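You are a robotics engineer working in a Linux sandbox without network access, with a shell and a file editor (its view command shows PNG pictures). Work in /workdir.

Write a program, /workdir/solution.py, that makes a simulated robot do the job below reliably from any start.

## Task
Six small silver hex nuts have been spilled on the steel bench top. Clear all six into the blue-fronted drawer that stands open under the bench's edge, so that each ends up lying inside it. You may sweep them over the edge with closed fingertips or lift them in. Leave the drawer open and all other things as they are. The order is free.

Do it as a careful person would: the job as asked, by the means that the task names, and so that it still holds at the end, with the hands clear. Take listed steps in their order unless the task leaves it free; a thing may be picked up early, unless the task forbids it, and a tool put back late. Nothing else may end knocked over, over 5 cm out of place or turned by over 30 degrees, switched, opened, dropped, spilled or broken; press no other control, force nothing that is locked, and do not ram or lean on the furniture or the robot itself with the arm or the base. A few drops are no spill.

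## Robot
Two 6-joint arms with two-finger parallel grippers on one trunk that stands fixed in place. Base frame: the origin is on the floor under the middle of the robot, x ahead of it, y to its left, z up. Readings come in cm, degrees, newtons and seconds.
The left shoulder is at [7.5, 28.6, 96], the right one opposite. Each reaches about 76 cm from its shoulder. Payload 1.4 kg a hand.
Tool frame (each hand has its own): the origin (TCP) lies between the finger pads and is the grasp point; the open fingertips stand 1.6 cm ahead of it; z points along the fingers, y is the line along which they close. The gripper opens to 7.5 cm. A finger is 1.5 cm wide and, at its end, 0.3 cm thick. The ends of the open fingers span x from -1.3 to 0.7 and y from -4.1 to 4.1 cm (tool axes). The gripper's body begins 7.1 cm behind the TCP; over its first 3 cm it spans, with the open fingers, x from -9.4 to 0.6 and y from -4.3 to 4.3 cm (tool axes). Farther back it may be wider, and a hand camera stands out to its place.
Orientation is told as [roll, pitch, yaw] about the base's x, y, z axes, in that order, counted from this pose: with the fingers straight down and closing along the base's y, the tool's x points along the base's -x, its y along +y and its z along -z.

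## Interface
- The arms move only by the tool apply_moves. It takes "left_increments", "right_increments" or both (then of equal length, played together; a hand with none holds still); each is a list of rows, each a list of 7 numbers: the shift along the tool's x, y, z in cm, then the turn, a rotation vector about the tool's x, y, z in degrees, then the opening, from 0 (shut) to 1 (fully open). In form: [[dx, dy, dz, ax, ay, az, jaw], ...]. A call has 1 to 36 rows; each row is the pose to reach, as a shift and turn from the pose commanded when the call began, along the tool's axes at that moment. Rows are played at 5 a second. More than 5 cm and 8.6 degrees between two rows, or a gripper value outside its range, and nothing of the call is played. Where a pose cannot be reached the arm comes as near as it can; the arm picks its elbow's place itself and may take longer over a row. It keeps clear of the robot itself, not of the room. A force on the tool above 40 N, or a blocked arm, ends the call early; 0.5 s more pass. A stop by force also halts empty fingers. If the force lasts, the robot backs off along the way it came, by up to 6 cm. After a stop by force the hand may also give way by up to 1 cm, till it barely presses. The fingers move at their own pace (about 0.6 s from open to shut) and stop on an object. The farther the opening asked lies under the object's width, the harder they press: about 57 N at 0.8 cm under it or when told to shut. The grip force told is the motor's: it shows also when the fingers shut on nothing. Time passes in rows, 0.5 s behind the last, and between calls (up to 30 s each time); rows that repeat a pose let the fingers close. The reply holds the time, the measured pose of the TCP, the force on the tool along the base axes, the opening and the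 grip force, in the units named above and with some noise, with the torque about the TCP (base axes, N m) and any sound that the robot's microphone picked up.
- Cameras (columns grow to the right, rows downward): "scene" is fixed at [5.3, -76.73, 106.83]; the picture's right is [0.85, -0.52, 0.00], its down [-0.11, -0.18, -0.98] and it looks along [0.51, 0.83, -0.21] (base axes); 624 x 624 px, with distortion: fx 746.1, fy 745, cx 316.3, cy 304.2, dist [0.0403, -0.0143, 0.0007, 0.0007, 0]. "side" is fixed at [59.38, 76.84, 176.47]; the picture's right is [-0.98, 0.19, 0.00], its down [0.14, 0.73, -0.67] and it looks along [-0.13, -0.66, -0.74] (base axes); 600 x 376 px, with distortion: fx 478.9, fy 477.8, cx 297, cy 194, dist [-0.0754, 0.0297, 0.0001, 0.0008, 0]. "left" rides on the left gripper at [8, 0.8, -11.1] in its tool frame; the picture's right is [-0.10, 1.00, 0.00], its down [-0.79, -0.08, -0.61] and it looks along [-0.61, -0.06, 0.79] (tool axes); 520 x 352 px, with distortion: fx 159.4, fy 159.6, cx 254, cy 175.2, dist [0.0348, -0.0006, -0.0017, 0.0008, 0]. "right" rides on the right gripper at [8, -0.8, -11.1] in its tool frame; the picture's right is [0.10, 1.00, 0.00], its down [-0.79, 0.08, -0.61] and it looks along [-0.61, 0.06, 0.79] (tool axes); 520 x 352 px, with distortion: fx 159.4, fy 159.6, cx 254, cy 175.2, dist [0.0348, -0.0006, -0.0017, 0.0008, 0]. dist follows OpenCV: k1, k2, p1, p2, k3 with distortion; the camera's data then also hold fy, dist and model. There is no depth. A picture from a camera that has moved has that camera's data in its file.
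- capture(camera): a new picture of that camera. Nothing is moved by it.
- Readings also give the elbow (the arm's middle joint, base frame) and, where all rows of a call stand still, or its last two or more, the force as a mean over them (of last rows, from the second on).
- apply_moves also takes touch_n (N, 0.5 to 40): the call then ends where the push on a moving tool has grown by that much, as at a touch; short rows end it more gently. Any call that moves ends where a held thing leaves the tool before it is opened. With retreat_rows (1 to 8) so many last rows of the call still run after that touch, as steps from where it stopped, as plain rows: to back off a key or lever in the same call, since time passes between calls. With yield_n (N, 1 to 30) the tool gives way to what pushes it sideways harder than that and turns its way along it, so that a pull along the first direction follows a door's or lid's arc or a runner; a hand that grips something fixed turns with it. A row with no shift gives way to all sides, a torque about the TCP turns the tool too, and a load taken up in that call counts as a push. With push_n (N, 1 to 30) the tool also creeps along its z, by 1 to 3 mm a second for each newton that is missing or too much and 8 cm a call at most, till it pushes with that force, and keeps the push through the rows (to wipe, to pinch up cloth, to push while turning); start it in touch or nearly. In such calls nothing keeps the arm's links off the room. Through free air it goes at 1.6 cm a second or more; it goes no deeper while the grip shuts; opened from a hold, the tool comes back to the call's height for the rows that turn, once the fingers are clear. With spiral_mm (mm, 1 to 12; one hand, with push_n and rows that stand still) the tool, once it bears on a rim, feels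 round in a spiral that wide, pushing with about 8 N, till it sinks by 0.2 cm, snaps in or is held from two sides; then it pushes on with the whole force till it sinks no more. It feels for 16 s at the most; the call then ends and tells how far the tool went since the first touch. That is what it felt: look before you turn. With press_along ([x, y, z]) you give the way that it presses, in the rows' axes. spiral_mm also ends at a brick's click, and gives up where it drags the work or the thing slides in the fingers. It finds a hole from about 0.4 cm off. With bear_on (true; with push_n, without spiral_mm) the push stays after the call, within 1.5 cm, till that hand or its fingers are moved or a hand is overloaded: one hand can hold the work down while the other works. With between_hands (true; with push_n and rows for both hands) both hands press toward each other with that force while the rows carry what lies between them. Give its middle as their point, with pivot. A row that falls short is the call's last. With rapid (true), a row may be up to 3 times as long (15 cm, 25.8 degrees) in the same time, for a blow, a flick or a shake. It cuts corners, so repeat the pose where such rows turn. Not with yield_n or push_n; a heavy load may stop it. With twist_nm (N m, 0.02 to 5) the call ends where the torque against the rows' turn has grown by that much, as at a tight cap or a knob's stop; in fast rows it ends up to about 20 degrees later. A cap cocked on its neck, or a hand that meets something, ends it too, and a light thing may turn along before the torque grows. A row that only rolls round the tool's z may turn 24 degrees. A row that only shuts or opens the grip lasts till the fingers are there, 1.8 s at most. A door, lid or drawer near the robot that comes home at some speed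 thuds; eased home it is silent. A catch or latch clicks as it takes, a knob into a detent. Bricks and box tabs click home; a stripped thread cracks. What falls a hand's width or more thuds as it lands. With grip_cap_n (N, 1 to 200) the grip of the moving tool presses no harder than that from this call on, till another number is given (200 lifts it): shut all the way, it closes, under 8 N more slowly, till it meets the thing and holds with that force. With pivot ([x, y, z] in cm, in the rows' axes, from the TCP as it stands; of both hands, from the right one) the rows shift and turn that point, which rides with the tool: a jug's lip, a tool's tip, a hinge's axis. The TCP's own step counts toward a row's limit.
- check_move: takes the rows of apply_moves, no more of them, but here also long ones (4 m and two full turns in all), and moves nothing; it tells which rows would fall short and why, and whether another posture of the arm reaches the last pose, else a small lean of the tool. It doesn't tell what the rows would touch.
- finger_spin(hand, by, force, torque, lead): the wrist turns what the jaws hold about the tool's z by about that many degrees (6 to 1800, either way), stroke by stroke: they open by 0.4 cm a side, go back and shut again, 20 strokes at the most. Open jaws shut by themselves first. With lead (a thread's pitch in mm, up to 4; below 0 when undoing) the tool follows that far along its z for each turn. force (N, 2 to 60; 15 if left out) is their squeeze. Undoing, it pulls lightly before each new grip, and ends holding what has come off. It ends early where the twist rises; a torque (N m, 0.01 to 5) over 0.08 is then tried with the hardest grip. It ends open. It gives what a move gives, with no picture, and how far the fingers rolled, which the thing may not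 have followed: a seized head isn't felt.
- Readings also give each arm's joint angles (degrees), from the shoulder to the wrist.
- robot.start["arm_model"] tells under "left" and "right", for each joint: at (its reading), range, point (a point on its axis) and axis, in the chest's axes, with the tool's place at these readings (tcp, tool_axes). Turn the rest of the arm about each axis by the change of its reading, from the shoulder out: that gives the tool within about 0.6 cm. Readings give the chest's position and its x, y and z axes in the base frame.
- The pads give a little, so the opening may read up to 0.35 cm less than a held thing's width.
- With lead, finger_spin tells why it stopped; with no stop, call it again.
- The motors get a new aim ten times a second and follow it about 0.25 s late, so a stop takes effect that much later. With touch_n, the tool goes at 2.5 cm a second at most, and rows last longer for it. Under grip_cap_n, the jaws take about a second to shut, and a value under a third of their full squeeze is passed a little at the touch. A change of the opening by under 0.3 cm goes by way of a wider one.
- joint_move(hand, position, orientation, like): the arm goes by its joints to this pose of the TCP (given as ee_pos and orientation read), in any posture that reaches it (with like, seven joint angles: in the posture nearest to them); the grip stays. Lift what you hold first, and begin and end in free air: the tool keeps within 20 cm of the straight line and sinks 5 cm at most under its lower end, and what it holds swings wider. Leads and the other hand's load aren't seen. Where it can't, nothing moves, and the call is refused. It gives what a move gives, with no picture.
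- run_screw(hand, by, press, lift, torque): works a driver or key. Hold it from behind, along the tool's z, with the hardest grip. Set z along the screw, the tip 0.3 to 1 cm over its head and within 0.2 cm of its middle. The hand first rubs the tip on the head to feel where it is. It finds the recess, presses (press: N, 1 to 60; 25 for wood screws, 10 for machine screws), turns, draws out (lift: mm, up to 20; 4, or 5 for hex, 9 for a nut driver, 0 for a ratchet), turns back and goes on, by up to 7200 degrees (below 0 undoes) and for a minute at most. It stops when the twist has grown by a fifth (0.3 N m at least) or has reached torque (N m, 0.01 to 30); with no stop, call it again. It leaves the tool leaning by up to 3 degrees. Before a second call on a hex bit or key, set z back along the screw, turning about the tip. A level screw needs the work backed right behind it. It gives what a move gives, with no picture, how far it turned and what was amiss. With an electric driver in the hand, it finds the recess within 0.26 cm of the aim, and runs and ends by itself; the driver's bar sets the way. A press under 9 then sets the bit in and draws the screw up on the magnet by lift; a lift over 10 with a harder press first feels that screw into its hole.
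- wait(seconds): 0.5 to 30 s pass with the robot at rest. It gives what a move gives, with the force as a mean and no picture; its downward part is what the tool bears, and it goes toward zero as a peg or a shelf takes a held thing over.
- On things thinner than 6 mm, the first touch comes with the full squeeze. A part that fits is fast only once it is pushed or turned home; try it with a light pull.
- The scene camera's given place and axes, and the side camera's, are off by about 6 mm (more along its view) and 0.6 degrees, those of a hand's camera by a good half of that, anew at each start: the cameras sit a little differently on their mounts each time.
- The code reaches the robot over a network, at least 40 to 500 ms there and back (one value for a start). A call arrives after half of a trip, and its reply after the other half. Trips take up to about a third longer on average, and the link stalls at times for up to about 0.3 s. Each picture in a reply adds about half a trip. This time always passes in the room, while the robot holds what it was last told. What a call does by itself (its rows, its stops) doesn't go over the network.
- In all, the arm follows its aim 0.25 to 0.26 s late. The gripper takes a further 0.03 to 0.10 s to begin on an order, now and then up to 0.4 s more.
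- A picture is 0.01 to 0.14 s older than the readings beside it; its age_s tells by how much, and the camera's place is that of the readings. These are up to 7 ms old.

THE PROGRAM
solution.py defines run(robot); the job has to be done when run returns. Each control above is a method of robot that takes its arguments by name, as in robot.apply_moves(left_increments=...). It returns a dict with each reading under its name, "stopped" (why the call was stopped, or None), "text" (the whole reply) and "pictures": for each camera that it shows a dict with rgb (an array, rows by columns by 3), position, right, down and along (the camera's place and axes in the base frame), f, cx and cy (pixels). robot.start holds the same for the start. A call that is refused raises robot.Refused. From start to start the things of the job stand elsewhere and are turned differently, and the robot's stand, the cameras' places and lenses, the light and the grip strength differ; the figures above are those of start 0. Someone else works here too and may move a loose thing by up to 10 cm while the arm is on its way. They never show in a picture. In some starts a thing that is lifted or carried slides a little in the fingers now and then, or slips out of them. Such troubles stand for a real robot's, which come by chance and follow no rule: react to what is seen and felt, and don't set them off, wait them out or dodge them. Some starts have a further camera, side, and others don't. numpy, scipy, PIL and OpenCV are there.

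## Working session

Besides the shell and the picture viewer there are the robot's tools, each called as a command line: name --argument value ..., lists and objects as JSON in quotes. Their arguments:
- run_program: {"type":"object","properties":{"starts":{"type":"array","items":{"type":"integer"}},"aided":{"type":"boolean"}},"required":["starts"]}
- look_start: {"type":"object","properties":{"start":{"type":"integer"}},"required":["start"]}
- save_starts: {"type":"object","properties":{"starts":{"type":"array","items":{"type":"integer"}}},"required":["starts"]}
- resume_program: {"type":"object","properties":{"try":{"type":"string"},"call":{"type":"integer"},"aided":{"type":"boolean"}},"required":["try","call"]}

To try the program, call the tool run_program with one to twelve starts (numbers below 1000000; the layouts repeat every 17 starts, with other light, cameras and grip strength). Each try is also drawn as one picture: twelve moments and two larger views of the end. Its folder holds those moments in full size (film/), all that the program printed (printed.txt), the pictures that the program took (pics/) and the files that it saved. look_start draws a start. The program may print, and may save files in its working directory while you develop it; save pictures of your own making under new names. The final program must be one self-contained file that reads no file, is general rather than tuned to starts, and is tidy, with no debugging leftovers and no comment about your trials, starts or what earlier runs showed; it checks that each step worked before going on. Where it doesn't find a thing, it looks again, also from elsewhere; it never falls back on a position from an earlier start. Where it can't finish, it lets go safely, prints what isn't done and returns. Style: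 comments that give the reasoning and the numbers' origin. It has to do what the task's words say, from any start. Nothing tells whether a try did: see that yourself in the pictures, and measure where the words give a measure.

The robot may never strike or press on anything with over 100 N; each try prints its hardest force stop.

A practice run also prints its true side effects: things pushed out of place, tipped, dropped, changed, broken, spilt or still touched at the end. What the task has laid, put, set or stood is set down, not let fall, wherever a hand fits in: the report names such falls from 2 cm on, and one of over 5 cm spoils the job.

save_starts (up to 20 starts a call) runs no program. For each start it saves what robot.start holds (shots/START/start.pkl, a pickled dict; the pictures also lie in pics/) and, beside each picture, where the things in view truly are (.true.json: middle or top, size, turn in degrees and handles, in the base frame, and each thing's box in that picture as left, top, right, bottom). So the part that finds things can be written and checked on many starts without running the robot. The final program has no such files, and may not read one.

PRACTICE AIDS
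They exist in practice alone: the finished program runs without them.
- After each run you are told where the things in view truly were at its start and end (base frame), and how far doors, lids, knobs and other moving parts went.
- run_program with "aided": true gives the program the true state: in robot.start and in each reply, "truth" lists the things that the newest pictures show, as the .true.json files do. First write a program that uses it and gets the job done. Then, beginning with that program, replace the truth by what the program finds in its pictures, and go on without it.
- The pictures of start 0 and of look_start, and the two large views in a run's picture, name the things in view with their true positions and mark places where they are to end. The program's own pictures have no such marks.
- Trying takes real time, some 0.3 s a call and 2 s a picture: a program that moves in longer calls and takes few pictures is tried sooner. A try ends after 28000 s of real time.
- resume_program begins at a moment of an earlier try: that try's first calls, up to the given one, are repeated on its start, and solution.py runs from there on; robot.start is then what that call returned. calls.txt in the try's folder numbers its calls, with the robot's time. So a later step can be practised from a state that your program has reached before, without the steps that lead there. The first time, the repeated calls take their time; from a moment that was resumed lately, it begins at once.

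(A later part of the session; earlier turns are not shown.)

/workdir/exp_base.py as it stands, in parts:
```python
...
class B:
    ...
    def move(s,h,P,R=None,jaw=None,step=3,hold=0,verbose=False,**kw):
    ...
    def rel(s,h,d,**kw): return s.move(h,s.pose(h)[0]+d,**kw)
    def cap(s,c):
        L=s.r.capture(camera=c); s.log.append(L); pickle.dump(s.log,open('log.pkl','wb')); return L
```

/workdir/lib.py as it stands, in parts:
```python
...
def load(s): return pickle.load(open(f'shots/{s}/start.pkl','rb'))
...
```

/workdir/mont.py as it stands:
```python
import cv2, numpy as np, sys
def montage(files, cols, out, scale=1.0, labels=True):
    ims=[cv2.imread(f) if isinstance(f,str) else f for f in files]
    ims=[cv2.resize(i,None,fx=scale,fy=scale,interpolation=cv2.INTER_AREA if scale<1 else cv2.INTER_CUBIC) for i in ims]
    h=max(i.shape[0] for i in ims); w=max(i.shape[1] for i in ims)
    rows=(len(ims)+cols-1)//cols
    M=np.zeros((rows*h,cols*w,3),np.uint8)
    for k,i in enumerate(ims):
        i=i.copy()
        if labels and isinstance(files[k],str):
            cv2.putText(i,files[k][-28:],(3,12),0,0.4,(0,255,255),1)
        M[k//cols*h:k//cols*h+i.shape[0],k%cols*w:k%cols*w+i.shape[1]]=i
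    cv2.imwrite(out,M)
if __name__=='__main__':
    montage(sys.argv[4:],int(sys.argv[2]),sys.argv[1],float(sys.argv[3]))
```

```bash
cd /workdir && ls runs/002_start0 runs/002_start0/pics; grep -E "^(left|right) t|^\[\[|stop" runs/002_start0/printed.txt | cut -c1-330; cat runs/002_start0/calls.txt | head -20 | cut -c1-200
```

```text
runs/002_start0:
calls.txt
film
film.png
log.pkl
pics
printed.txt
solution.py

runs/002_start0/pics:
000_left.json
000_left.png
000_right.json
000_right.png
000_scene.json
000_scene.png
000_side.json
000_side.png
003_right.json
003_right.png
006_right.json
006_right.png
008_right.json
008_right.png
012_right.json
012_right.png
013_scene.json
013_scene.png
046_right.json
046_right.png
049_right.json
049_right.png
051_right.json
051_right.png
053_right.json
053_right.png
056_right.json
056_right.png
058_right.json
058_right.png
060_right.json
060_right.png
063_right.json
063_right.png
left t 2.6 aim [ 30  30 104] got [29.71, 28.49, 103.11] [0.7, 0.3, 0.2] F [-1.3, -1.0, -1.4] w 0.0 stop None [] {}
chest axes: [[1.0, 0.0, 0.0], [0.0, 1.0, 0.0], [0.0, 0.0, 1.0]] ['stopped', 'text', 'clock', 'left_ee_pos', 'left_orientation', 'left_wrist_force', 'left_ft_torque', 'left_gripper_width', 'left_grip_force', 'left_joint angles', 'left_elbow', 'left hand out of reach, approached as far as the arm can', 'right_ee_pos', 'right_orien
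right t 4.4 aim [ 45  -8 100] got [35.52, -14.09, 101.72] [1.5, -1.9, 0.2] F [-4.3, -3.0, -2.9] w 0.0 stop None [] {}
taken ['stopped', 'text', 'taken', 'truth', 'pictures']
right t 7.3 aim [58 -8 98] got [51.98, -8.96, 100.01] [4.0, -22.9, -1.4] F [-10.3, -6.3, -7.0] w 0.0 stop None [] {}
right t 10.3 aim [59.  -9.6 88. ] got [55.43, -11.17, 86.67] [-2.3, -15.4, 1.0] F [-8.3, -3.2, -0.8] w 0.0 stop None [] {}
right t 12.2 aim [59.  -9.6 86. ] got [54.58, -11.56, 83.92] [-4.0, -11.9, 1.6] F [9.9, 4.3, 0.2] w 0.0 stop stopped in row 2 (right hand): the force on the tool passed its limit at 40 N (the readings are from after the stop); the commanded pose is now the measured one [] {}
right t 13.6 aim [59.  -9.6 81.5] got [54.94, -11.38, 84.71] [-3.5, -13.3, 1.5] F [-28.9, -12.3, -3.5] w 0.0 stop stopped in row 2 (right hand): the force on the tool changed by as much as was asked; the commanded pose now lies on the row's line, as far along as the tool got [] {}
stops so far: 1, the hardest at 40 N
stopped in row 2 (right hand): the force on the tool changed by as much as was asked; the commanded pose now lies on the row's line, as far along as the tool got ['stopped', 'text', 'clock', 'left_ee_pos', 'left_orientation', 'left_wrist_force', 'left_ft_torque', 'left_gripper_width', 'left_grip_force', 'left_joint angles', 'lef
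right t 17.0 aim [ 54.94 -11.38  84.56] got [54.6, -11.55, 84.34] [-3.9, -12.3, 1.6] F [6.8, 3.5, 1.4] w 0.0 stop None [] {}
right t 18.6 aim [ 54.6  -11.55  84.19] got [54.52, -11.57, 84.29] [-3.9, -12.2, 1.6] F [6.5, 1.5, 1.3] w 0.0 stop None [] {}
right t 20.1 aim [ 54.52 -11.57  84.14] got [54.46, -11.58, 84.25] [-4.0, -12.1, 1.6] F [6.1, 3.3, 3.7] w 0.0 stop None [] {}
right t 21.7 aim [ 54.46 -11.58  84.1 ] got [54.42, -11.58, 84.23] [-4.0, -12.1, 1.6] F [6.6, 2.9, 2.9] w 0.0 stop None [] {}
right t 23.2 aim [ 54.42 -11.58  84.38] got [54.41, -11.64, 84.24] [-4.0, -12.1, 1.6] F [-2.3, -0.3, 0.3] w 0.0 stop None [] {}
right t 24.8 aim [ 54.41 -11.64  84.39] got [54.72, -11.47, 84.5] [-3.7, -12.9, 1.5] F [-9.2, -3.9, -0.2] w 0.0 stop None [] {}
right t 26.3 aim [ 54.72 -11.47  84.65] got [54.79, -11.45, 84.79] [-3.6, -13.2, 1.5] F [-7.7, -2.8, 0.1] w 0.0 stop None [] {}
right t 27.9 aim [ 54.79 -11.45  84.94] got [54.76, -11.46, 84.88] [-3.6, -13.1, 1.5] F [-0.6, 0.7, -0.5] w 0.0 stop None [] {}
right t 29.5 aim [ 54.76 -11.46  85.03] got [54.76, -11.46, 85.03] [-3.6, -13.1, 1.5] F [1.1, 0.6, 1.6] w 0.0 stop None [] {}
right t 31.0 aim [ 54.76 -11.46  85.18] got [54.69, -11.48, 85.08] [-3.6, -13.0, 1.5] F [-8.7, -3.4, -1.5] w 0.0 stop None [] {}
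right t 32.6 aim [ 54.69 -11.48  85.23] got [55.01, -11.35, 85.37] [-3.3, -13.7, 1.5] F [-7.4, -3.8, -0.2] w 0.0 stop None [] {}
right t 34.2 aim [ 55.01 -11.35  85.52] got [54.71, -11.47, 84.51] [-3.8, -12.7, 1.6] F [-19.7, -8.4, -4.5] w 0.0 stop None [] {}
right t 35.7 aim [ 54.71 -11.47  84.66] got [54.72, -11.48, 84.52] [-3.8, -12.7, 1.6] F [-17.0, -7.7, -4.7] w 0.0 stop None [] {}
right t 37.3 aim [ 54.72 -11.48  84.67] got [54.24, -11.73, 83.74] [-4.4, -11.0, 1.6] F [-5.1, -1.7, -1.9] w 0.0 stop stopped in row 3 (right hand): the force on the tool passed its limit at 40 N (the readings are from after the stop); the commanded pose is now the measured one [] {}
right t 38.9 aim [ 54.24 -11.73  83.59] got [54.69, -11.51, 84.38] [-3.8, -12.5, 1.6] F [8.6, 2.8, 2.7] w 0.0 stop None [] {}
right t 40.4 aim [ 54.69 -11.51  84.23] got [54.9, -11.42, 84.38] [-3.6, -13.0, 1.5] F [10.2, 4.2, 2.8] w 0.0 stop None [] {}
right t 42.0 aim [ 54.9  -11.42  84.23] got [54.87, -11.47, 84.34] [-3.7, -12.9, 1.5] F [-0.4, 0.7, 0.5] w 0.0 stop None [] {}
right t 43.5 aim [ 54.87 -11.47  84.19] got [54.78, -11.49, 84.4] [-3.6, -13.0, 1.5] F [-10.3, -3.0, -0.2] w 0.0 stop None [] {}
right t 45.0 aim [ 54.78 -11.49  84.25] got [54.96, -11.42, 84.31] [-3.5, -13.2, 1.5] F [7.2, 3.2, 3.4] w 0.0 stop None [] {}
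right t 46.6 aim [ 54.96 -11.42  84.16] got [54.82, -11.53, 84.22] [-3.6, -13.1, 1.5] F [-10.1, -4.5, -0.5] w 0.0 stop None [] {}
right t 48.2 aim [ 54.82 -11.53  84.07] got [54.84, -11.5, 84.25] [-3.6, -13.1, 1.5] F [10.2, 4.2, 4.0] w 0.0 stop None [] {}
right t 49.8 aim [ 54.84 -11.5   84.1 ] got [54.82, -11.53, 84.23] [-3.6, -13.1, 1.5] F [6.1, 2.7, 4.8] w 0.0 stop None [] {}
right t 51.3 aim [ 54.82 -11.53  84.08] got [54.77, -11.46, 84.2] [-3.6, -13.1, 1.5] F [9.0, 2.8, 5.1] w 0.0 stop None [] {}
right t 52.9 aim [ 54.77 -11.46  84.05] got [54.76, -11.46, 84.19] [-3.6, -13.1, 1.5] F [7.1, 2.5, 4.6] w 0.0 stop None [] {}
right t 54.4 aim [ 54.76 -11.46  84.69] got [54.77, -11.53, 84.22] [-3.6, -13.1, 1.4] F [-8.2, -3.0, 1.2] w 0.0 stop None [] {}
right t 56.2 aim [ 51.77 -11.53  84.22] got [51.85, -11.62, 83.34] [-3.9, -12.2, 1.7] F [11.5, 4.4, 1.3] w 0.0 stop None [] {}
[[64.1, -14.6, 82.4], [63.3, -26.8, 82.4], [53.4, -16.4, 82.4], [59.5, -13.3, 82.4], [47.2, 5.3, 82.4], [51.7, 9.6, 82.4]]
right t 58.6 aim [ 48.85 -11.62  83.34] got [50.91, -11.21, 84.27] [-2.7, -17.2, 0.8] F [12.2, 4.2, 1.7] w 0.0 stop None [] {}
[[64.1, -14.6, 82.4], [63.3, -26.8, 82.4], [53.4, -16.4, 82.4], [61.3, -15.7, 82.4], [47.2, 5.3, 82.4], [51.7, 9.6, 82.4]]
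right t 60.8 aim [ 47.91 -11.21  84.27] got [47.76, -11.29, 84.22] [-3.1, -16.7, 0.9] F [10.8, 3.4, 2.5] w 0.0 stop None [] {}
[[64.1, -14.6, 82.4], [63.3, -26.8, 82.4], [53.4, -16.4, 82.4], [61.3, -15.7, 82.4], [47.2, 5.3, 82.4], [51.7, 9.6, 82.4]]
right t 63.1 aim [ 44.76 -11.29  84.22] got [44.37, -11.42, 84.19] [-3.4, -15.8, 1.1] F [8.6, 3.9, 0.7] w 0.0 stop None [] {}
[[64.1, -14.6, 82.4], [63.3, -26.8, 82.4], [53.4, -16.4, 82.4], [61.3, -15.7, 82.4], [47.2, 5.3, 82.4], [51.7, 9.6, 82.4]]
right t 65.4 aim [ 41.37 -11.42  84.19] got [40.97, -11.45, 84.16] [-3.7, -14.8, 1.3] F [7.8, 1.9, 0.0] w 0.0 stop None [] {}
[[64.1, -14.6, 82.4], [63.3, -26.8, 82.4], [53.4, -16.4, 82.4], [61.3, -15.7, 82.4], [47.2, 5.3, 82.4], [51.7, 9.6, 82.4]]
right t 67.8 aim [ 37.97 -11.45  84.16] got [36.87, -11.83, 83.82] [-4.6, -12.3, 1.7] F [4.7, 2.9, -0.7] w 0.0 stop None [] {}
[[64.1, -14.6, 82.4], [63.3, -26.8, 82.4], [53.4, -16.4, 82.4], [61.3, -15.7, 82.4], [47.2, 5.3, 82.4], [51.7, 9.6, 82.4]]
right t 70.0 aim [ 33.87 -11.83  83.82] got [33.87, -11.76, 83.93] [-4.2, -12.2, 1.7] F [6.2, 3.6, -0.2] w 0.0 stop None [] {}
stops so far: 2, the hardest at 40 N ['stopped', 'text', 'clock', 'left_ee_pos', 'left_orientation', 'left_wrist_force', 'left_ft_torque', 'left_gripper_width', 'left_grip_force', 'left_joint angles', 'left_elbow', 'right_ee_pos', 'right_orientation', 'right_wrist_force', 'right_ft_torque', 'right_gripper_width', 'right_grip_for
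[[64.1, -14.6, 82.4], [63.3, -26.8, 82.4], [53.4, -16.4, 82.4], [61.3, -15.7, 82.4], [47.2, 5.3, 82.4], [51.7, 9.6, 82.4]]
right t 72.4 aim [ 30.87 -11.76  83.93] got [30.79, -11.57, 83.89] [-3.8, -12.0, 1.7] F [3.9, 4.7, -0.5] w 0.0 stop None [] {}
stops so far: 2, the hardest at 40 N ['stopped', 'text', 'clock', 'left_ee_pos', 'left_orientation', 'left_wrist_force', 'left_ft_torque', 'left_gripper_width', 'left_grip_force', 'left_joint angles', 'left_elbow', 'right_ee_pos', 'right_orientation', 'right_wrist_force', 'right_ft_torque', 'right_gripper_width', 'right_grip_for
[[64.1, -14.6, 82.4], [63.3, -26.8, 82.4], [53.4, -16.4, 82.4], [61.3, -15.7, 82.4], [47.2, 5.3, 82.4], [51.7, 9.6, 82.4]]
1 2.6 s apply_moves
2 4.4 s apply_moves
3 4.8 s capture
4 7.3 s apply_moves
5 7.7 s capture
6 10.3 s apply_moves
7 10.7 s capture
8 12.2 s apply_moves
9 13.6 s apply_moves
10 14.5 s capture
11 15.2 s capture
12 17.0 s apply_moves
13 18.6 s apply_moves
14 20.1 s apply_moves
15 21.7 s apply_moves
16 23.2 s apply_moves
17 24.8 s apply_moves
18 26.3 s apply_moves
19 27.9 s apply_moves
20 29.5 s apply_moves
```

View /workdir/runs/002_start0/film.png

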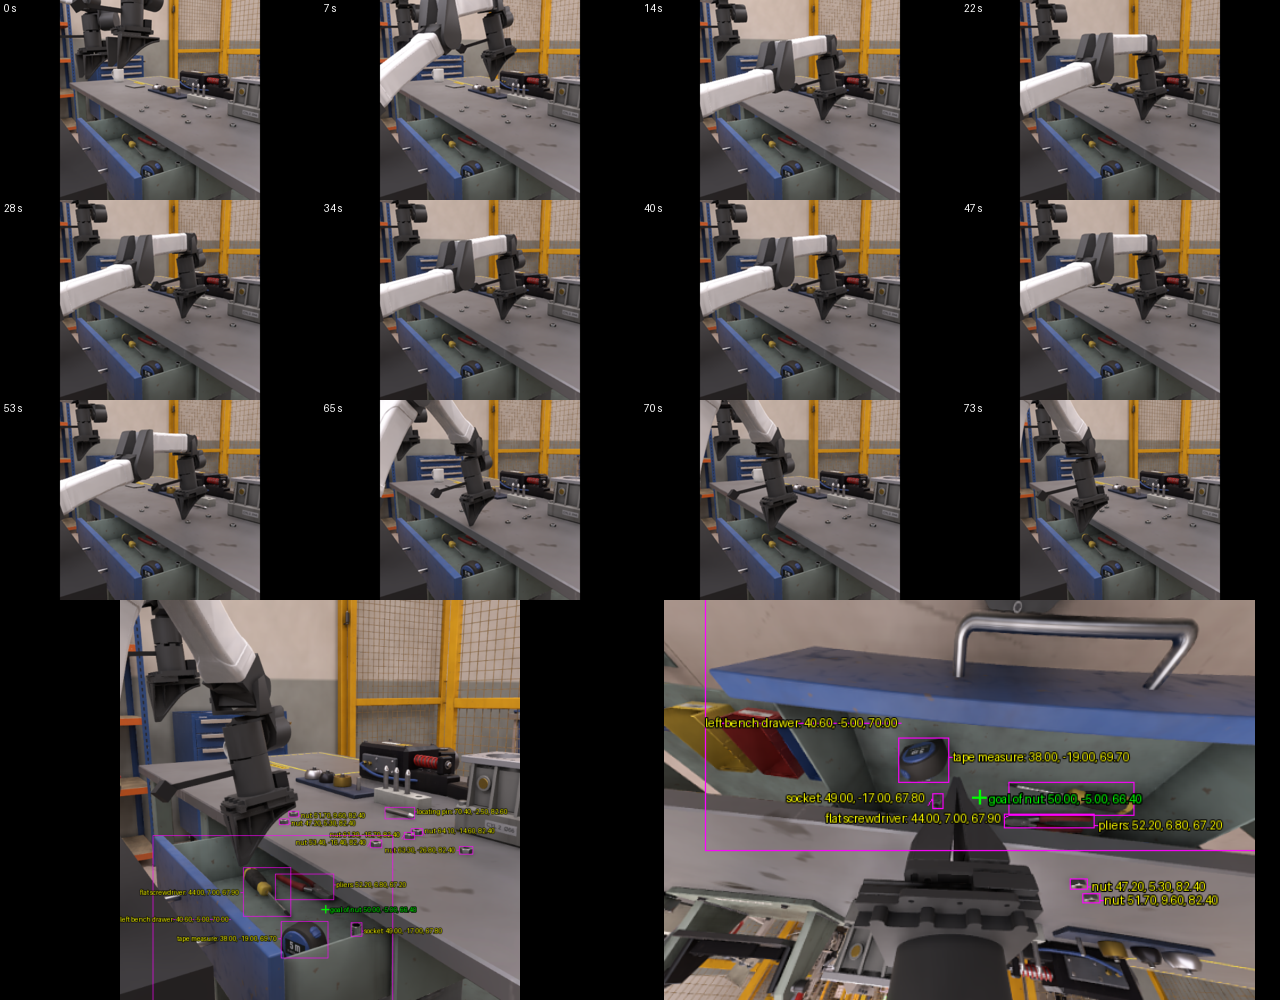

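```bash
cd /workdir && head -24 runs/002_start0/printed.txt | cut -c1-700; python3 -c "
import pickle
L=pickle.load(open('runs/002_start0/log.pkl','rb'))
for l in L[:5]:
    for c,p in l['pictures'].items(): print(c,p['position'],p['along'],p['age_s'])
print(L[0]['truth'])
"; python3 mont.py v/a.png 3 1.2 runs/002_start0/pics/0{03,06,08,12,46,49}_right.png
```

```text
left t 2.6 aim [ 30  30 104] got [29.71, 28.49, 103.11] [0.7, 0.3, 0.2] F [-1.3, -1.0, -1.4] w 0.0 stop None [] {}
clock: 2.6
left_ee_pos: [29.71, 28.49, 103.11]
left_orientation: [0.7, 0.3, 0.2]
left_wrist_force: [-1.3, -1.0, -1.4]
left_ft_torque: [0.05, -0.02, 0.02]
left_gripper_width: 0.0
left_grip_force: 43.8
left_joint angles: [3.4, 3.3, 0.0, 89.6, 87.5, 90.7, 3.7]
left_elbow: [9.5, 29.81, 122.39]
left hand out of reach, approached as far as the arm can: row 9 (row 9: joint 4 at its end (1 is at the shoulder); short by 1.7 cm and 0.0 degrees)
right_ee_pos: [27.68, -18.68, 103.4]
right_orientation: [0.8, -0.6, 0.1]
right_wrist_force: [0.5, -0.4, 0.7]
right_ft_torque: [0.02, 0.02, 0.0]
right_gripper_width: 7.49
right_grip_force: 0.0
right_joint angles: [23.2, 3.0, 0.0, 89.1, 87.1, 89.5, 23.1]
right_elbow: [9.09, -28.72, 122.41]
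left joints allow a turn about the tool's z of: [110.0, -100.0]
chest position: [0.02, 0.01, 96.0]
chest axes: [[1.0, 0.0, 0.0], [0.0, 1.0, 0.0], [0.0, 0.0, 1.0]] ['stopped', 'text', 'clock', 'left_ee_pos', 'left_orientation', 'left_wrist_force', 'left_ft_torque', 'left_gripper_width', 'left_grip_force', 'left_joint angles', 'left_elbow', 'left hand out of reach, approached as far as the arm can', 'right_ee_pos', 'right_orientation', 'right_wrist_force', 'right_ft_torque', 'right_gripper_width', 'right_grip_force', 'right_joint angles', 'right_elbow', "left joints allow a turn about the tool's z of", 'chest position', 'chest axes', 'truth', 'pictures']
right t 4.4 aim [ 45  -8 100] got [35.52, -14.09, 101.72] [1.5, -1.9, 0.2] F [-4.3, -3.0, -2.9] w 0.0 stop None [] {}
taken ['stopped', 'text', 'taken', 'truth', 'pictures']
right [ 27.1  -15.16 112.47] [ 0.6348  0.0827 -0.7681] 0.087
right [ 40.26 -10.23 106.62] [ 0.8624  0.0913 -0.4979] 0.09
right [ 44.78 -11.71  95.2 ] [ 0.8003  0.0429 -0.5981] 0.069
right [ 44.08 -11.93  92.81] [ 0.741   0.0177 -0.6712] 0.07
scene [  5.3  -76.73 106.83] [ 0.5102  0.8342 -0.209 ] 0.097
[{'name': 'nut', 'centre': [64.1, -14.6, 82.4], 'size': [1.9, 1.6, 0.8], 'yaw': 67.0, 'tilt': 0, 'foot_top_z': [82.0, 82.8]}, {'name': 'left bench drawer', 'top': [50.0, -5.0, 66.4], 'size': [50.0, 40.0], 'yaw': -90.0}, {'name': 'nut', 'centre': [63.3, -26.8, 82.4], 'size': [1.9, 1.6, 0.8], 'yaw': 128.0, 'tilt': 0, 'foot_top_z': [82.0, 82.8]}, {'name': 'nut', 'centre': [53.4, -16.4, 82.4], 'size': [1.9, 1.6, 0.8], 'yaw': 39.0, 'tilt': 0, 'foot_top_z': [82.0, 82.8]}, {'name': 'nut', 'centre': [56.7, -9.6, 82.4], 'size': [1.9, 1.6, 0.8], 'yaw': -60.0, 'tilt': 0, 'foot_top_z': [82.0, 82.8]}, {'name': 'nut', 'centre': [47.2, 5.3, 82.4], 'size': [1.9, 1.6, 0.8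], 'yaw': 145.0, 'tilt': 0, 'foot_top_z': [82.0, 82.8]}, {'name': 'nut', 'centre': [51.7, 9.6, 82.4], 'size': [1.9, 1.6, 0.8], 'yaw': 152.0, 'tilt': 0, 'foot_top_z': [82.0, 82.8]}, {'name': 'tape measure', 'centre': [38.0, -19.0, 69.7], 'size': [7.2, 3.2, 6.7], 'yaw': -70.0, 'tilt': 1, 'foot_top_z': [66.4, 73.1]}, {'name': 'left bench drawer', 'centre': [40.6, -5.0, 70.0], 'handles': [[22.0, -5.0, 72.0]], 'moves': 'slides', 'axis': [-1.0, 0.0, 0.0], 'now': 16.0, 'shut_open': [0.0, 38.0]}, {'name': 'socket', 'centre': [49.0, -17.0, 67.8], 'size': [1.9, 1.8, 2.8], 'yaw': -90.0, 'tilt': 0, 'foot_top_z': [66.4, 69.2]}, {'name': 'locating pin', 'centre': [70.4, -2.5, 82.6], 'size': [1.2, 1.2, 8.0], 'yaw': -176.0, 'tilt': 90, 'foot_top_z': [81.8, 83.3]}, {'name': 'flat screwdriver', 'centre': [44.0, 7.0, 67.9], 'size': [21.4, 3.4, 3.1], 'yaw': -93.0, 'tilt': 0, 'foot_top_z': [66.4, 69.5], 'handles': [[44.3, 13.0, 67.9]]}, {'name': 'pliers', 'centre': [52.2, 6.8, 67.2], 'size': [17.3, 4.0, 1.6], 'yaw': -85.0, 'tilt': 1, 'foot_top_z': [66.2, 68.1], 'handles': [[52.7, 10.9, 67.1]]}]
```

View /workdir/v/a.png

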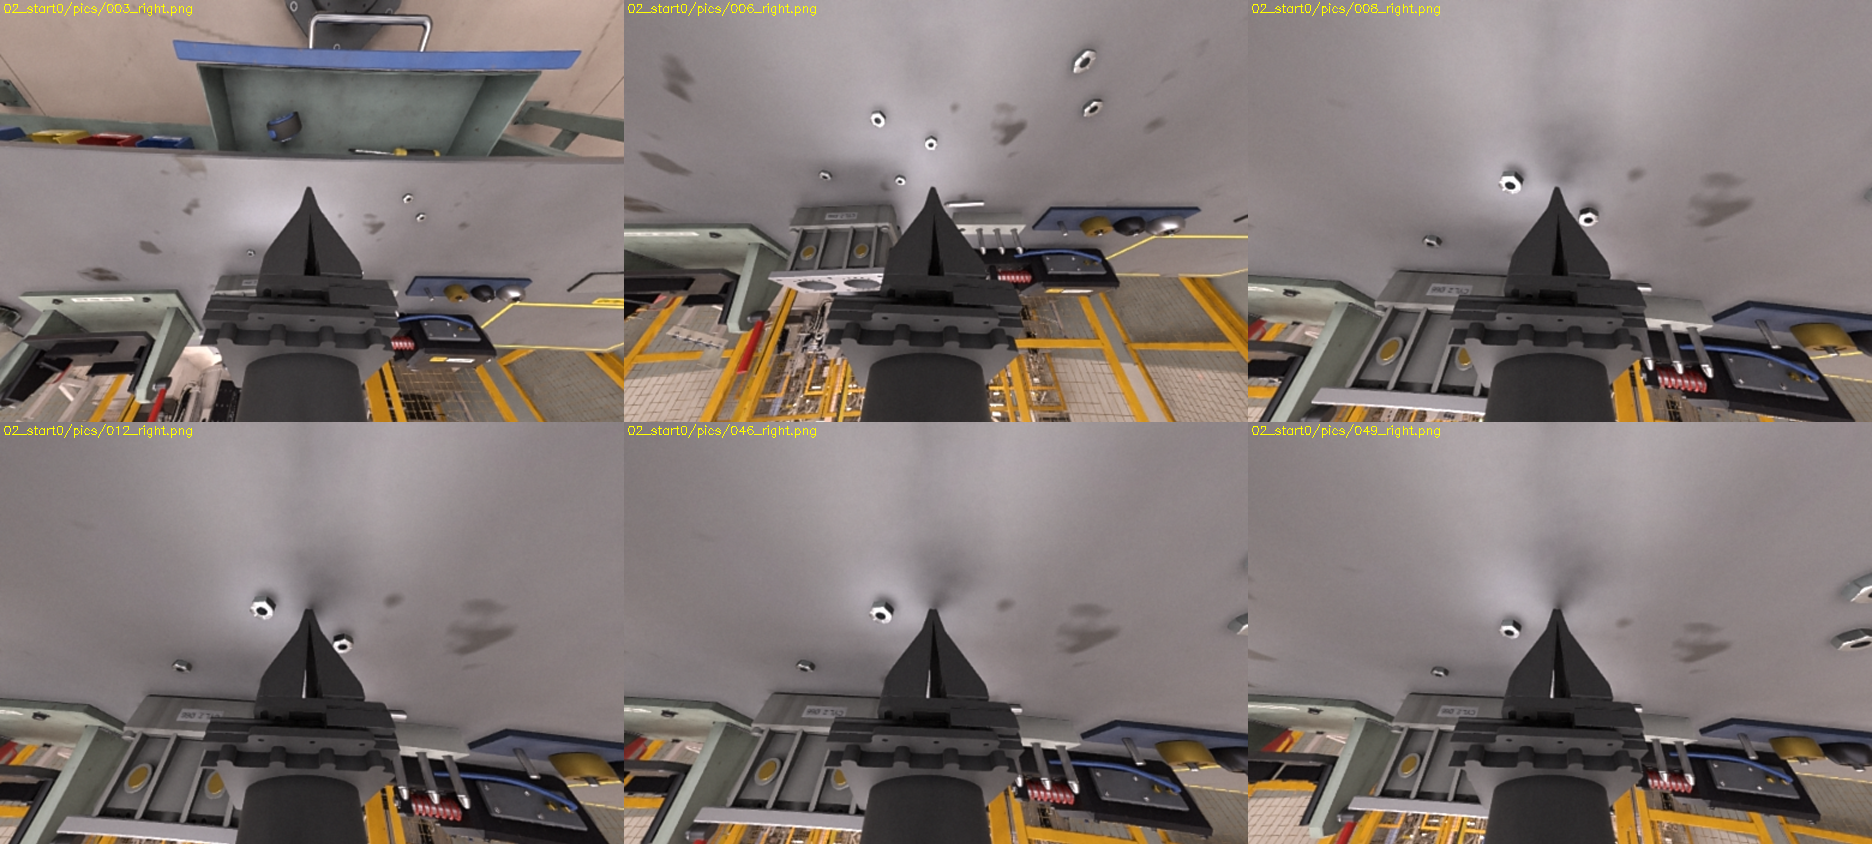

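```bash
cd /workdir && cat > kin.py <<'E'
from lib import *
DOWN=np.diag([-1.,1,-1])
def ori(r,p,y): return Rot.from_euler('xyz',[r,p,y],degrees=True).as_matrix()@DOWN
class Arm:
    def __init__(s,m,chest=(0,0,96)):
        s.at=np.array(m['at']); s.rng=np.array(m['range']); s.pt=np.array(m['point'])+chest; s.ax=np.array(m['axis']); s.tcp=np.array(m['tcp'])+chest; s.R=np.array(m['tool_axes']).T
        s.idx=[0,1,3,4,5,6]
    def fk(s,q,full=False):
        R=np.eye(3); t=np.zeros(3); P=[];A=[]
        for i in s.idx:
            P.append(R@s.pt[i]+t); A.append(R@s.ax[i])
            r=cv2.Rodrigues(s.ax[i]*np.radians(q[i]-s.at[i]))[0]
            t=t+R@(s.pt[i]-r@s.pt[i]); R=R@r
        if full: return R@s.tcp+t,R@s.R,np.array(P),np.array(A)
        return R@s.tcp+t,R@s.R
    def ik(s,p,R,q0=None):
        q=s.at.copy() if q0 is None else np.array(q0,float)
        for k in range(80):
            pp,RR,P,A=s.fk(q,True)
            e=np.r_[p-pp,20*cv2.Rodrigues(R@RR.T)[0].ravel()]
            if np.linalg.norm(e)<.01: break
            J=np.r_[np.cross(A,pp-P).T,20*A.T]
            dq=np.degrees(np.linalg.solve(J.T@J+1*np.eye(6),J.T@e))
            dq*=min(1,15/np.abs(dq).max())
            q[s.idx]+=dq; q=np.clip(q,s.rng[:,0],s.rng[:,1])
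        return q,np.linalg.norm(e)
E
cat > k1.py <<'E'
from kin import *
st=load(0); A=Arm(st['arm_model']['right'])
print(A.fk([34.3, 21.2, 0.0, 111.6, 39.1, 100.1, 32.3]), ori(-4.2,-12.2,1.7))
print(A.R, ori(*st['right_orientation']))
for j3 in (2,10,14,20,40,60):
    q=A.at.copy(); q[3]=j3; P=A.fk(q,True)[2]; print(j3,np.linalg.norm(P[3]-P[1]))
for x,y in [(33,0),(33,-20),(38,0),(45,0),(50,0),(55,0),(60,0),(64,0),(64,-15),(68,0),(68,-15),(72,0)]:
    out=[]
    for yaw in (0,90):
        for tilt in (0,15,25,35,45,55):
            R=Rot.from_euler('y',-tilt,degrees=True).as_matrix()@ori(0,0,yaw)
            q,e=A.ik(np.array([x,y,82.2])-1.6*R[:,2],R)
            out.append(f'{q[3]:4.0f}/{q[6]:4.0f}' if e<.05 else '    -    ')
        out.append('|')
    print(x,y,*out)
E
python3 k1.py
```

```text
(array([ 33.87, -11.72,  83.9 ]), array([[-0.98, -0.01,  0.21],
       [-0.03,  1.  , -0.07],
       [-0.21, -0.07, -0.97]])) [[-0.98 -0.01  0.21]
 [-0.03  1.   -0.07]
 [-0.21 -0.07 -0.97]]
[[-1.   -0.    0.01]
 [-0.    1.    0.01]
 [-0.01  0.01 -1.  ]] [[-1.   -0.    0.01]
 [-0.    1.    0.01]
 [-0.01  0.01 -1.  ]]
2 51.344287024863455
10 51.588244413292486
14 51.61604327551959
20 51.53989442846227
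40 50.270347357036286
60 47.47415862452883
33 0   81/  44   97/  48  106/  49  114/  51  121/  51  128/  50 |   79/ -38   94/ -34  102/ -32  108/ -30  114/ -30  119/ -31 |
33 -20  114/  18  130/  20  140/  21  150/  22  160/  22  169/  21 |  120/ -62  135/ -58  144/ -56  153/ -55  160/ -54  167/ -56 |
38 0   64/  39   85/  43   96/  44  106/  44  115/  44  123/  41 |   65/ -43   84/ -39   94/ -38  103/ -37  110/ -38  116/ -41 |
45 0     -       63/  37   79/  38   92/  37  104/  36  113/  33 |   25/ -49   65/ -46   79/ -45   91/ -45  100/ -47  107/ -51 |
50 0     -       35/  34   62/  34   79/  33   93/  32  103/  29 |     -       43/ -50   64/ -49   79/ -50   90/ -52   99/ -56 |
55 0     -         -       32/  31   62/  30   79/  28   92/  25 |     -         -       41/ -53   63/ -54   78/ -56   88/ -60 |
60 0     -         -         -       30/  28   61/  26   77/  22 |     -         -         -       38/ -57   61/ -59   74/ -63 |
64 0     -         -         -         -       37/  24   62/  21 |     -         -         -         -       39/ -62   59/ -65 |
64 -15     -         -         -       56/  14   77/  12   91/  11 |     -         -       44/ -71   68/ -72   84/ -73   94/ -76 |
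68 0     -         -         -         -         -       38/  19 |     -         -         -         -         -       35/ -67 |
68 -15     -         -         -         -       58/  11   77/  10 |     -         -         -       46/ -73   68/ -74   81/ -77 |
72 0     -         -         -         -         -         -     |     -         -         -         -         -         -     |
```

```bash
cd /workdir && cat exp_base.py > solution.py; cat >> solution.py <<'E'
def run(robot):
    b=B(robot)
    b.move('left',[28,30,100],ori(0,-15,0),jaw=0)
    h='right'
    b.move(h,[45,-3,97],ori(0,-30,0),jaw=0)
    b.cap(h)
    b.move(h,[48,-3,88],ori(0,-30,0)); b.cap(h)
    print(robot.check_move(right_increments=[[0,0,0,0,0,0,0]])['text'])
    for ax in range(3):
        for sg in (1,-1):
            print('axis',ax,sg)
            for k in range(6):
                d=np.zeros(3); d[ax]=.2*sg
                b.rel(h,d)
    print('touch')
    b.rel(h,[0,0,-6],step=.3,touch_n=4); b.cap(h); b.cap('scene')
    print('press')
    for k in range(5):
        b.rel(h,[0,0,-.2],hold=2)
    b.cap(h)
    for k in range(12):
        b.rel(h,[0,0,.2],hold=2)
    b.cap(h)
    for k in range(12):
        b.rel(h,[0,0,-.2],hold=2)
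    b.rel(h,[0,0,4],hold=2)
    b.rel(h,[0,0,-6],step=.3,touch_n=2)
    b.rel(h,[0,0,4],hold=2)
    b.rel(h,[0,0,-6],step=.3,touch_n=7)
    b.rel(h,[0,0,4],hold=2)
E
```

```text
(no output)
```

run_program --starts '[0]' --aided true

```text
start 0: the program ran to its end; ended at 109 s after 81 calls; force stops 0; side effects: none; picture: runs/003_start0/film.png
truly, at the start (base frame, cm): nut middle [64.1, -14.6, 82.4], turned 67.0 degrees; left bench drawer top [50.0, -5.0, 66.4], turned -90.0 degrees; nut middle [63.3, -26.8, 82.4], turned 128.0 degrees; nut middle [53.4, -16.4, 82.4], turned 39.0 degrees; nut middle [56.7, -9.6, 82.4], turned -60.0 degrees; nut middle [47.2, 5.3, 82.4], turned 145.0 degrees; nut middle [51.7, 9.6, 82.4], turned 152.0 degrees; left bench drawer middle [40.6, -5.0, 70.0], slid to 16.0 (shut 0.0, open 38.0); tape measure middle [38.0, -19.0, 69.7], turned -70.0 degrees; flat screwdriver middle [44.0, 7.0, 67.9], turned -93.0 degrees; pliers middle [52.2, 6.8, 67.2], turned -85.0 degrees; socket middle [49.0, -17.0, 67.8], turned -90.0 degrees
truly, at the end (base frame, cm): nut middle [64.1, -14.6, 82.4], turned 67.0 degrees; left bench drawer top [50.0, -5.0, 66.4], turned -90.0 degrees; nut middle [63.3, -26.8, 82.4], turned 128.0 degrees; nut middle [53.4, -16.4, 82.4], turned 39.0 degrees; nut middle [56.7, -9.6, 82.4], turned -60.0 degrees; nut middle [47.2, 5.3, 82.4], turned 145.0 degrees; nut middle [51.7, 9.6, 82.4], turned 152.0 degrees; locating pin middle [70.4, -2.5, 82.6], turned -176.0 degrees; left bench drawer middle [40.6, -5.0, 70.0], slid to 16.0 (shut 0.0, open 38.0); locating pin middle [76.0, 1.6, 86.8], turned -90.0 degrees; socket middle [49.0, -17.0, 67.8], turned -90.0 degrees; flat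 screwdriver middle [44.0, 7.0, 67.9], turned -93.0 degrees; pliers middle [52.2, 6.8, 67.2], turned -85.0 degrees; locating pin middle [76.0, 5.4, 86.8], turned -90.0 degrees; pin block middle [76.0, 3.5, 83.7], turned -90.0 degrees; tape measure middle [38.0, -19.0, 69.7], turned -70.0 degrees
truly, parts that move: left bench drawer slides from 0 (shut) to 380 (open) mm: 160 at the start, 160 to 160 on the way, 160 at the end
t [48.01, -2.91, 88.06] [-0.9, -29.5, 0.1] F [-1.0, -1.1, -2.2] w 0.0 stop None [] {}
right t 82.8 aim [48.01 -2.91 87.86] got [48.02, -2.9, 88.07] [-0.9, -29.5, 0.1] F [0.9, 0.6, -1.1] w 0.0 stop None [] {}
right t 84.4 aim [48.02 -2.9  87.87] got [48.05, -2.88, 88.08] [-0.8, -29.6, 0.1] F [2.1, 2.2, -0.6] w 0.0 stop None [] {}
right t 86.0 aim [48.05 -2.88 87.88] got [48.12, -2.83, 88.09] [-0.6, -29.8, 0.0] F [2.7, 1.7, -0.3] w 0.0 stop None [] {}
right t 87.5 aim [48.12 -2.83 87.89] got [48.12, -2.82, 87.9] [-0.5, -29.9, -0.1] F [2.1, 2.2, 1.0] w 0.0 stop None [] {}
right t 89.0 aim [48.12 -2.82 87.7 ] got [48.19, -2.81, 87.88] [-0.4, -30.1, -0.2] F [2.9, 2.6, 0.8] w 0.0 stop None [] {}
right t 90.6 aim [48.19 -2.81 87.68] got [48.21, -2.76, 87.78] [-0.3, -30.1, -0.2] F [3.1, 2.3, 0.8] w 0.0 stop None [] {}
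right t 92.2 aim [48.21 -2.76 87.58] got [48.22, -2.73, 87.61] [-0.3, -30.2, -0.2] F [0.9, 0.9, 0.3] w 0.0 stop None [] {}
right t 93.7 aim [48.22 -2.73 87.41] got [48.19, -2.76, 87.48] [-0.3, -30.2, -0.2] F [1.3, 1.2, -0.2] w 0.0 stop None [] {}
right t 95.3 aim [48.19 -2.76 87.28] got [48.23, -2.72, 87.47] [-0.1, -30.4, -0.2] F [2.1, 1.4, 1.3] w 0.0 stop None [] {}
right t 96.8 aim [48.23 -2.72 87.27] got [48.25, -2.69, 87.31] [-0.1, -30.4, -0.3] F [0.5, 1.3, 0.6] w 0.0 stop None [] {}
right t 98.4 aim [48.25 -2.69 87.11] got [48.27, -2.66, 87.22] [0.0, -30.6, -0.3] F [1.4, 0.7, 1.7] w 0.0 stop None [] {}
right t 100.0 aim [48.27 -2.66 87.02] got [48.24, -2.71, 87.03] [0.0, -30.6, -0.3] F [-0.8, -0.1, 0.0] w 0.0 stop None [] {}
right t 101.7 aim [48.24 -2.71 91.03] got [47.96, -2.97, 89.35] [-1.1, -29.2, 0.3] F [-0.6, 0.5, -2.0] w 0.0 stop None [] {}
right t 103.2 aim [47.96 -2.97 83.35] got [47.98, -2.94, 89.3] [-1.1, -29.2, 0.2] F [-0.7, -0.4, -0.7] w 0.0 stop stopped in row 3 (right hand): the force on the tool changed by as much as was asked; the commanded pose now lies on the row's line, as far along as the tool got [] {}
right t 105.0 aim [47.98 -2.94 93.3 ] got [47.75, -3.07, 92.36] [-1.8, -28.3, 0.7] F [-1.6, -0.6, -1.9] w 0.0 stop None [] {}
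right t 106.6 aim [47.75 -3.07 86.36] got [47.99, -2.98, 92.36] [-1.4, -28.8, 0.4] F [5.5, 3.8, 0.6] w 0.0 stop stopped in row 3 (right hand): the force on the tool changed by as much as was asked; the commanded pose now lies on the row's line, as far along as the tool got [] {}
right t 108.4 aim [47.99 -2.98 96.36] got [47.91, -3.06, 96.3] [-1.2, -29.0, 0.4] F [-2.4, -2.1, -1.9] w 0.0 stop None [] {}
```

```bash
cd /workdir && cat runs/003_start0/printed.txt | sed 's/stop None.*//; s/aim \[[^]]*\]//; s/w 0.0//; s/^right t//' | cut -c1-160
```

```text
left t 2.4  got [28.05, 30.06, 99.99] [0.4, -15.0, 0.0] F [2.5, -2.0, 2.6]  
 5.1  got [44.81, -3.21, 97.16] [0.3, -29.7, 0.0] F [-7.8, -7.4, -3.2]  
 7.5  got [48.31, -2.57, 88.67] [0.4, -30.8, -0.5] F [2.0, 0.6, 2.9]  
every row is in reach
axis 0 1
 9.8  got [48.3, -2.73, 88.28] [0.0, -30.4, -0.3] F [-4.1, -2.4, 0.4]  
 10.9  got [48.47, -2.77, 88.16] [-0.1, -30.4, -0.3] F [-4.4, -2.8, -1.2]  
 12.1  got [48.69, -2.81, 88.24] [0.0, -30.6, -0.4] F [-5.3, -4.2, -0.7]  
 13.2  got [48.97, -2.8, 88.2] [0.0, -30.6, -0.4] F [-4.9, -3.3, -0.9]  
 14.4  got [49.13, -2.79, 88.14] [0.0, -30.6, -0.4] F [-4.8, -3.1, -0.7]  
 15.5  got [49.3, -2.75, 88.26] [0.0, -30.6, -0.4] F [-4.9, -3.5, -0.2]  
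axis 0 -1
 16.7  got [49.31, -2.73, 88.3] [0.1, -30.7, -0.4] F [3.5, 4.0, 1.1]  
 17.8  got [49.26, -2.7, 88.22] [0.0, -30.6, -0.4] F [2.2, 1.7, 1.0]  
 19.0  got [48.79, -2.84, 87.58] [-0.6, -29.9, 0.1] F [7.4, 6.0, 0.2]  
 20.2  got [48.67, -2.87, 87.38] [-0.8, -29.7, 0.2] F [4.9, 3.5, 1.5]  
 21.3  got [48.45, -2.98, 87.15] [-1.1, -29.3, 0.4] F [5.6, 4.0, -0.5]  
 22.5  got [48.19, -3.02, 87.17] [-1.0, -29.4, 0.4] F [6.4, 4.4, 0.5]  
axis 1 1
 23.6  got [48.05, -2.83, 87.14] [-0.9, -29.3, 0.4] F [0.9, -0.2, -1.5]  
 24.8  got [48.04, -2.65, 87.18] [-0.8, -29.4, 0.4] F [-5.5, -4.8, -2.4]  
 25.9  got [48.1, -2.37, 87.5] [-0.4, -29.8, 0.2] F [-1.7, -1.3, -1.8]  
 27.1  got [48.16, -2.17, 87.74] [-0.2, -29.9, 0.1] F [-3.6, -3.4, -1.2]  
 28.2  got [48.15, -1.96, 87.95] [0.0, -30.1, 0.0] F [-4.4, -3.5, -1.2]  
 29.3  got [48.21, -1.72, 88.2] [0.2, -30.4, -0.1] F [-4.2, -4.6, 0.0]  
axis 1 -1
 30.5  got [48.25, -1.76, 88.2] [0.2, -30.4, -0.2] F [-1.6, -1.0, -0.4]  
 31.6  got [48.27, -1.89, 88.18] [0.2, -30.3, -0.2] F [3.0, 2.1, 2.1]  
 32.8  got [48.16, -2.07, 87.88] [-0.1, -30.0, -0.2] F [2.4, 1.8, 1.9]  
 34.0  got [48.19, -2.19, 87.81] [-0.2, -30.1, -0.1] F [5.2, 4.3, 0.8]  
 35.1  got [48.06, -2.45, 87.42] [-0.5, -29.7, 0.0] F [2.8, 3.1, -0.2]  
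 36.3  got [48.1, -2.68, 87.3] [-0.7, -29.6, 0.1] F [4.7, 4.3, 0.5]  
axis 2 1
 37.4  got [48.1, -2.69, 87.3] [-0.8, -29.6, 0.1] F [2.8, 3.5, 0.1]  
 38.6  got [48.12, -2.66, 87.55] [-0.6, -29.8, 0.0] F [3.1, 1.5, -2.9]  
 39.7  got [48.08, -2.74, 87.53] [-0.7, -29.7, 0.1] F [1.5, 1.6, -0.2]  
 40.9  got [47.89, -2.92, 87.51] [-1.1, -29.2, 0.3] F [0.4, 0.4, -1.6]  
 42.1  got [47.88, -2.93, 87.72] [-1.1, -29.3, 0.2] F [-2.6, -1.3, -3.1]  
 43.3  got [47.9, -2.93, 87.94] [-1.0, -29.3, 0.2] F [-2.3, -2.0, -3.0]  
axis 2 -1
 44.4  got [47.9, -2.84, 88.02] [-0.9, -29.4, 0.2] F [3.8, 4.0, -1.6]  
 45.6  got [47.98, -2.85, 88.01] [-0.9, -29.5, 0.2] F [1.9, 2.2, -1.4]  
 46.7  got [48.05, -2.78, 88.02] [-0.7, -29.7, 0.1] F [1.7, 2.3, -0.8]  
 47.9  got [48.16, -2.72, 88.05] [-0.5, -29.9, 0.0] F [1.9, 3.1, 0.6]  
 49.1  got [48.19, -2.72, 87.95] [-0.4, -30.1, -0.1] F [3.1, 3.0, 1.2]  
 50.2  got [48.16, -2.71, 87.76] [-0.4, -30.1, -0.1] F [2.1, 2.5, 0.7]  
touch
 52.0  got [48.17, -2.71, 87.29] [-0.2, -30.3, -0.2] F [-0.6, -0.3, -0.7]  stop stopped in row 4 (right hand): the force on the tool changed by as much as was a
press
 54.9  got [48.2, -2.71, 87.26] [-0.2, -30.4, -0.2] F [2.8, 3.1, 0.5]  
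 56.6  got [48.14, -2.73, 87.12] [-0.2, -30.3, -0.2] F [2.8, 1.7, 0.3]  
 58.1  got [48.19, -2.75, 87.01] [-0.1, -30.4, -0.3] F [1.6, 2.8, 0.6]  
 59.7  got [48.22, -2.73, 86.93] [0.0, -30.5, -0.3] F [0.9, 1.1, 0.9]  
 61.2  got [48.22, -2.69, 86.82] [0.0, -30.6, -0.3] F [1.5, 0.6, -0.1]  
 63.4  got [48.23, -2.71, 86.83] [0.0, -30.6, -0.4] F [-1.2, 0.6, -0.2]  
 65.0  got [48.23, -2.72, 86.83] [0.0, -30.5, -0.4] F [-0.6, -0.1, -1.1]  
 66.6  got [48.07, -2.83, 86.81] [-0.3, -30.2, -0.2] F [-2.0, -1.0, -1.3]  
 68.2  got [48.11, -2.83, 87.15] [-0.4, -30.1, -0.1] F [-4.0, -1.9, -1.2]  
 69.7  got [48.11, -2.81, 87.29] [-0.4, -30.1, -0.1] F [-1.8, -1.1, -1.2]  
 71.3  got [48.06, -2.84, 87.37] [-0.5, -29.9, -0.1] F [-2.7, -1.7, -1.4]  
 72.8  got [48.02, -2.86, 87.39] [-0.6, -29.8, 0.0] F [-2.0, -2.0, -2.0]  
 74.4  got [48.05, -2.84, 87.61] [-0.6, -29.8, 0.0] F [-2.4, -1.2, -1.6]  
 76.0  got [47.98, -2.9, 87.64] [-0.8, -29.6, 0.1] F [-1.6, -1.2, -1.1]  
 77.5  got [48.02, -2.9, 87.8] [-0.8, -29.6, 0.1] F [-0.8, 0.7, -1.9]  
 79.1  got [48.0, -2.91, 87.93] [-0.8, -29.5, 0.1] F [-0.7, -1.3, -2.3]  
 80.6  got [48.01, -2.91, 88.06] [-0.9, -29.5, 0.1] F [-1.0, -1.1, -2.2]  
 82.8  got [48.02, -2.9, 88.07] [-0.9, -29.5, 0.1] F [0.9, 0.6, -1.1]  
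 84.4  got [48.05, -2.88, 88.08] [-0.8, -29.6, 0.1] F [2.1, 2.2, -0.6]  
 86.0  got [48.12, -2.83, 88.09] [-0.6, -29.8, 0.0] F [2.7, 1.7, -0.3]  
 87.5  got [48.12, -2.82, 87.9] [-0.5, -29.9, -0.1] F [2.1, 2.2, 1.0]  
 89.0  got [48.19, -2.81, 87.88] [-0.4, -30.1, -0.2] F [2.9, 2.6, 0.8]  
 90.6  got [48.21, -2.76, 87.78] [-0.3, -30.1, -0.2] F [3.1, 2.3, 0.8]  
 92.2  got [48.22, -2.73, 87.61] [-0.3, -30.2, -0.2] F [0.9, 0.9, 0.3]  
 93.7  got [48.19, -2.76, 87.48] [-0.3, -30.2, -0.2] F [1.3, 1.2, -0.2]  
 95.3  got [48.23, -2.72, 87.47] [-0.1, -30.4, -0.2] F [2.1, 1.4, 1.3]  
 96.8  got [48.25, -2.69, 87.31] [-0.1, -30.4, -0.3] F [0.5, 1.3, 0.6]  
 98.4  got [48.27, -2.66, 87.22] [0.0, -30.6, -0.3] F [1.4, 0.7, 1.7]  
 100.0  got [48.24, -2.71, 87.03] [0.0, -30.6, -0.3] F [-0.8, -0.1, 0.0]  
 101.7  got [47.96, -2.97, 89.35] [-1.1, -29.2, 0.3] F [-0.6, 0.5, -2.0]  
 103.2  got [47.98, -2.94, 89.3] [-1.1, -29.2, 0.2] F [-0.7, -0.4, -0.7]  stop stopped in row 3 (right hand): the force on the tool changed by as much as was as
 105.0  got [47.75, -3.07, 92.36] [-1.8, -28.3, 0.7] F [-1.6, -0.6, -1.9]  
 106.6  got [47.99, -2.98, 92.36] [-1.4, -28.8, 0.4] F [5.5, 3.8, 0.6]  stop stopped in row 3 (right hand): the force on the tool changed by as much as was aske
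 108.4  got [47.91, -3.06, 96.3] [-1.2, -29.0, 0.4] F [-2.4, -2.1, -1.9]  
```

```bash
cd /workdir && cat > exp_base.py <<'E'
import numpy as np, pickle, cv2, time
from scipy.spatial.transform import Rotation as Rot
np.set_printoptions(precision=2,suppress=True,linewidth=200)
DOWN=np.diag([-1.,1,-1])
TIP=np.array([.5,0,1.6])
def ori(r,p,y): return Rot.from_euler('xyz',[r,p,y],degrees=True).as_matrix()@DOWN
class B:
    def __init__(s,robot):
        s.r=robot; s.last=robot.start; s.jaw={'left':1,'right':1}; s.log=[]
        s.cmd={h:s.pose(h) for h in s.jaw}; s.quiet=False
    def pose(s,h): return np.array(s.last[h+'_ee_pos']),ori(*s.last[h+'_orientation'])
    def tip(s,h): p,r=s.pose(h); return p+r@TIP
    def ctip(s,h): p,r=s.cmd[h]; return p+r@TIP
    def move(s,h,P,R=None,jaw=None,step=3,hold=0,verbose=False,**kw):
        p,r=s.cmd[h]
        R=r if R is None else R
        P=np.array(P)-R@TIP
        if jaw is not None: s.jaw[h]=jaw
        d=r.T@(P-p); w=Rot.from_matrix(r.T@R).as_rotvec(degrees=True)
        n=int(min(36-hold,max(1,np.ceil(np.linalg.norm(d)/step-1e-6),np.ceil(np.linalg.norm(w)/6))))
        rows=[list(map(float,np.r_[d*k/n,w*k/n,s.jaw[h]])) for k in list(range(1,n+1))+[n]*hold]
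        s.last=s.r.apply_moves(**{h+'_increments':rows},**kw)
        L=s.last; s.cmd[h]=(P,R)
        extra=[l for l in L['text'].split('\n') if any(w in l for w in('reach','sound','heard','thud','micro'))]
        if not s.quiet or extra or L['stopped']: print(h[0],L['clock'],'cmd',s.ctip(h),'tip',s.tip(h),'err',s.tip(h)-s.ctip(h),Rot.from_matrix(s.pose(h)[1]@R.T).as_rotvec(degrees=True).round(1),'F',L[h+'_wrist_force'],L['stopped'] or '',extra or '')
        if verbose: print(L['text'],list(L))
        return L
    def rel(s,h,d,**kw): return s.move(h,s.ctip(h)+d,**kw)
    def cap(s,c):
        L=s.r.capture(camera=c); s.log.append((L,{k:v for k,v in s.last.items() if k!='pictures'})); return L
    def save(s): pickle.dump(s.log,open('log.pkl','wb'))
E
cat exp_base.py > solution.py; cat >> solution.py <<'E'
def run(robot):
    b=B(robot)
    b.move('left',[28,30,100],ori(0,-15,0),jaw=0)
    h='right'
    b.move(h,[45,-3,97],ori(0,-35,0),jaw=0)
    b.move(h,[54,-3,87],ori(0,-35,0))
    b.rel(h,[0,0,0],hold=5)
    b.rel(h,[0,0,0],hold=5)
    b.rel(h,[0,0,-3],step=.5)
    for k in range(9):
        b.rel(h,[0,0,-.5],step=.25,hold=2)
    b.cap(h); b.cap('scene')
    b.rel(h,[0,0,0],hold=10)
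    for k in range(8):
        b.rel(h,[0,0,.5],step=.25,hold=2)
    b.rel(h,[0,0,2])
    b.move(h,[54,-3,81.0],step=.4)
    print('drag')
    for k in range(5):
        b.rel(h,[-2,0,0],step=.5)
    b.rel(h,[0,0,4])
    b.move(h,[58.6,-9.6,85.0])
    b.cap(h)
    b.move(h,[58.6,-9.6,81.0],step=.4)
    b.cap(h); b.cap('scene')
    for k in range(4):
        b.rel(h,[-1,0,0],step=.5); L=b.cap(h); b.cap('scene')
        print([(t['centre'],t['yaw']) for t in L['truth'] if t['name']=='nut' and abs(t['centre'][1]+9.6)<3])
    b.save()
E
```

```text
(no output)
```

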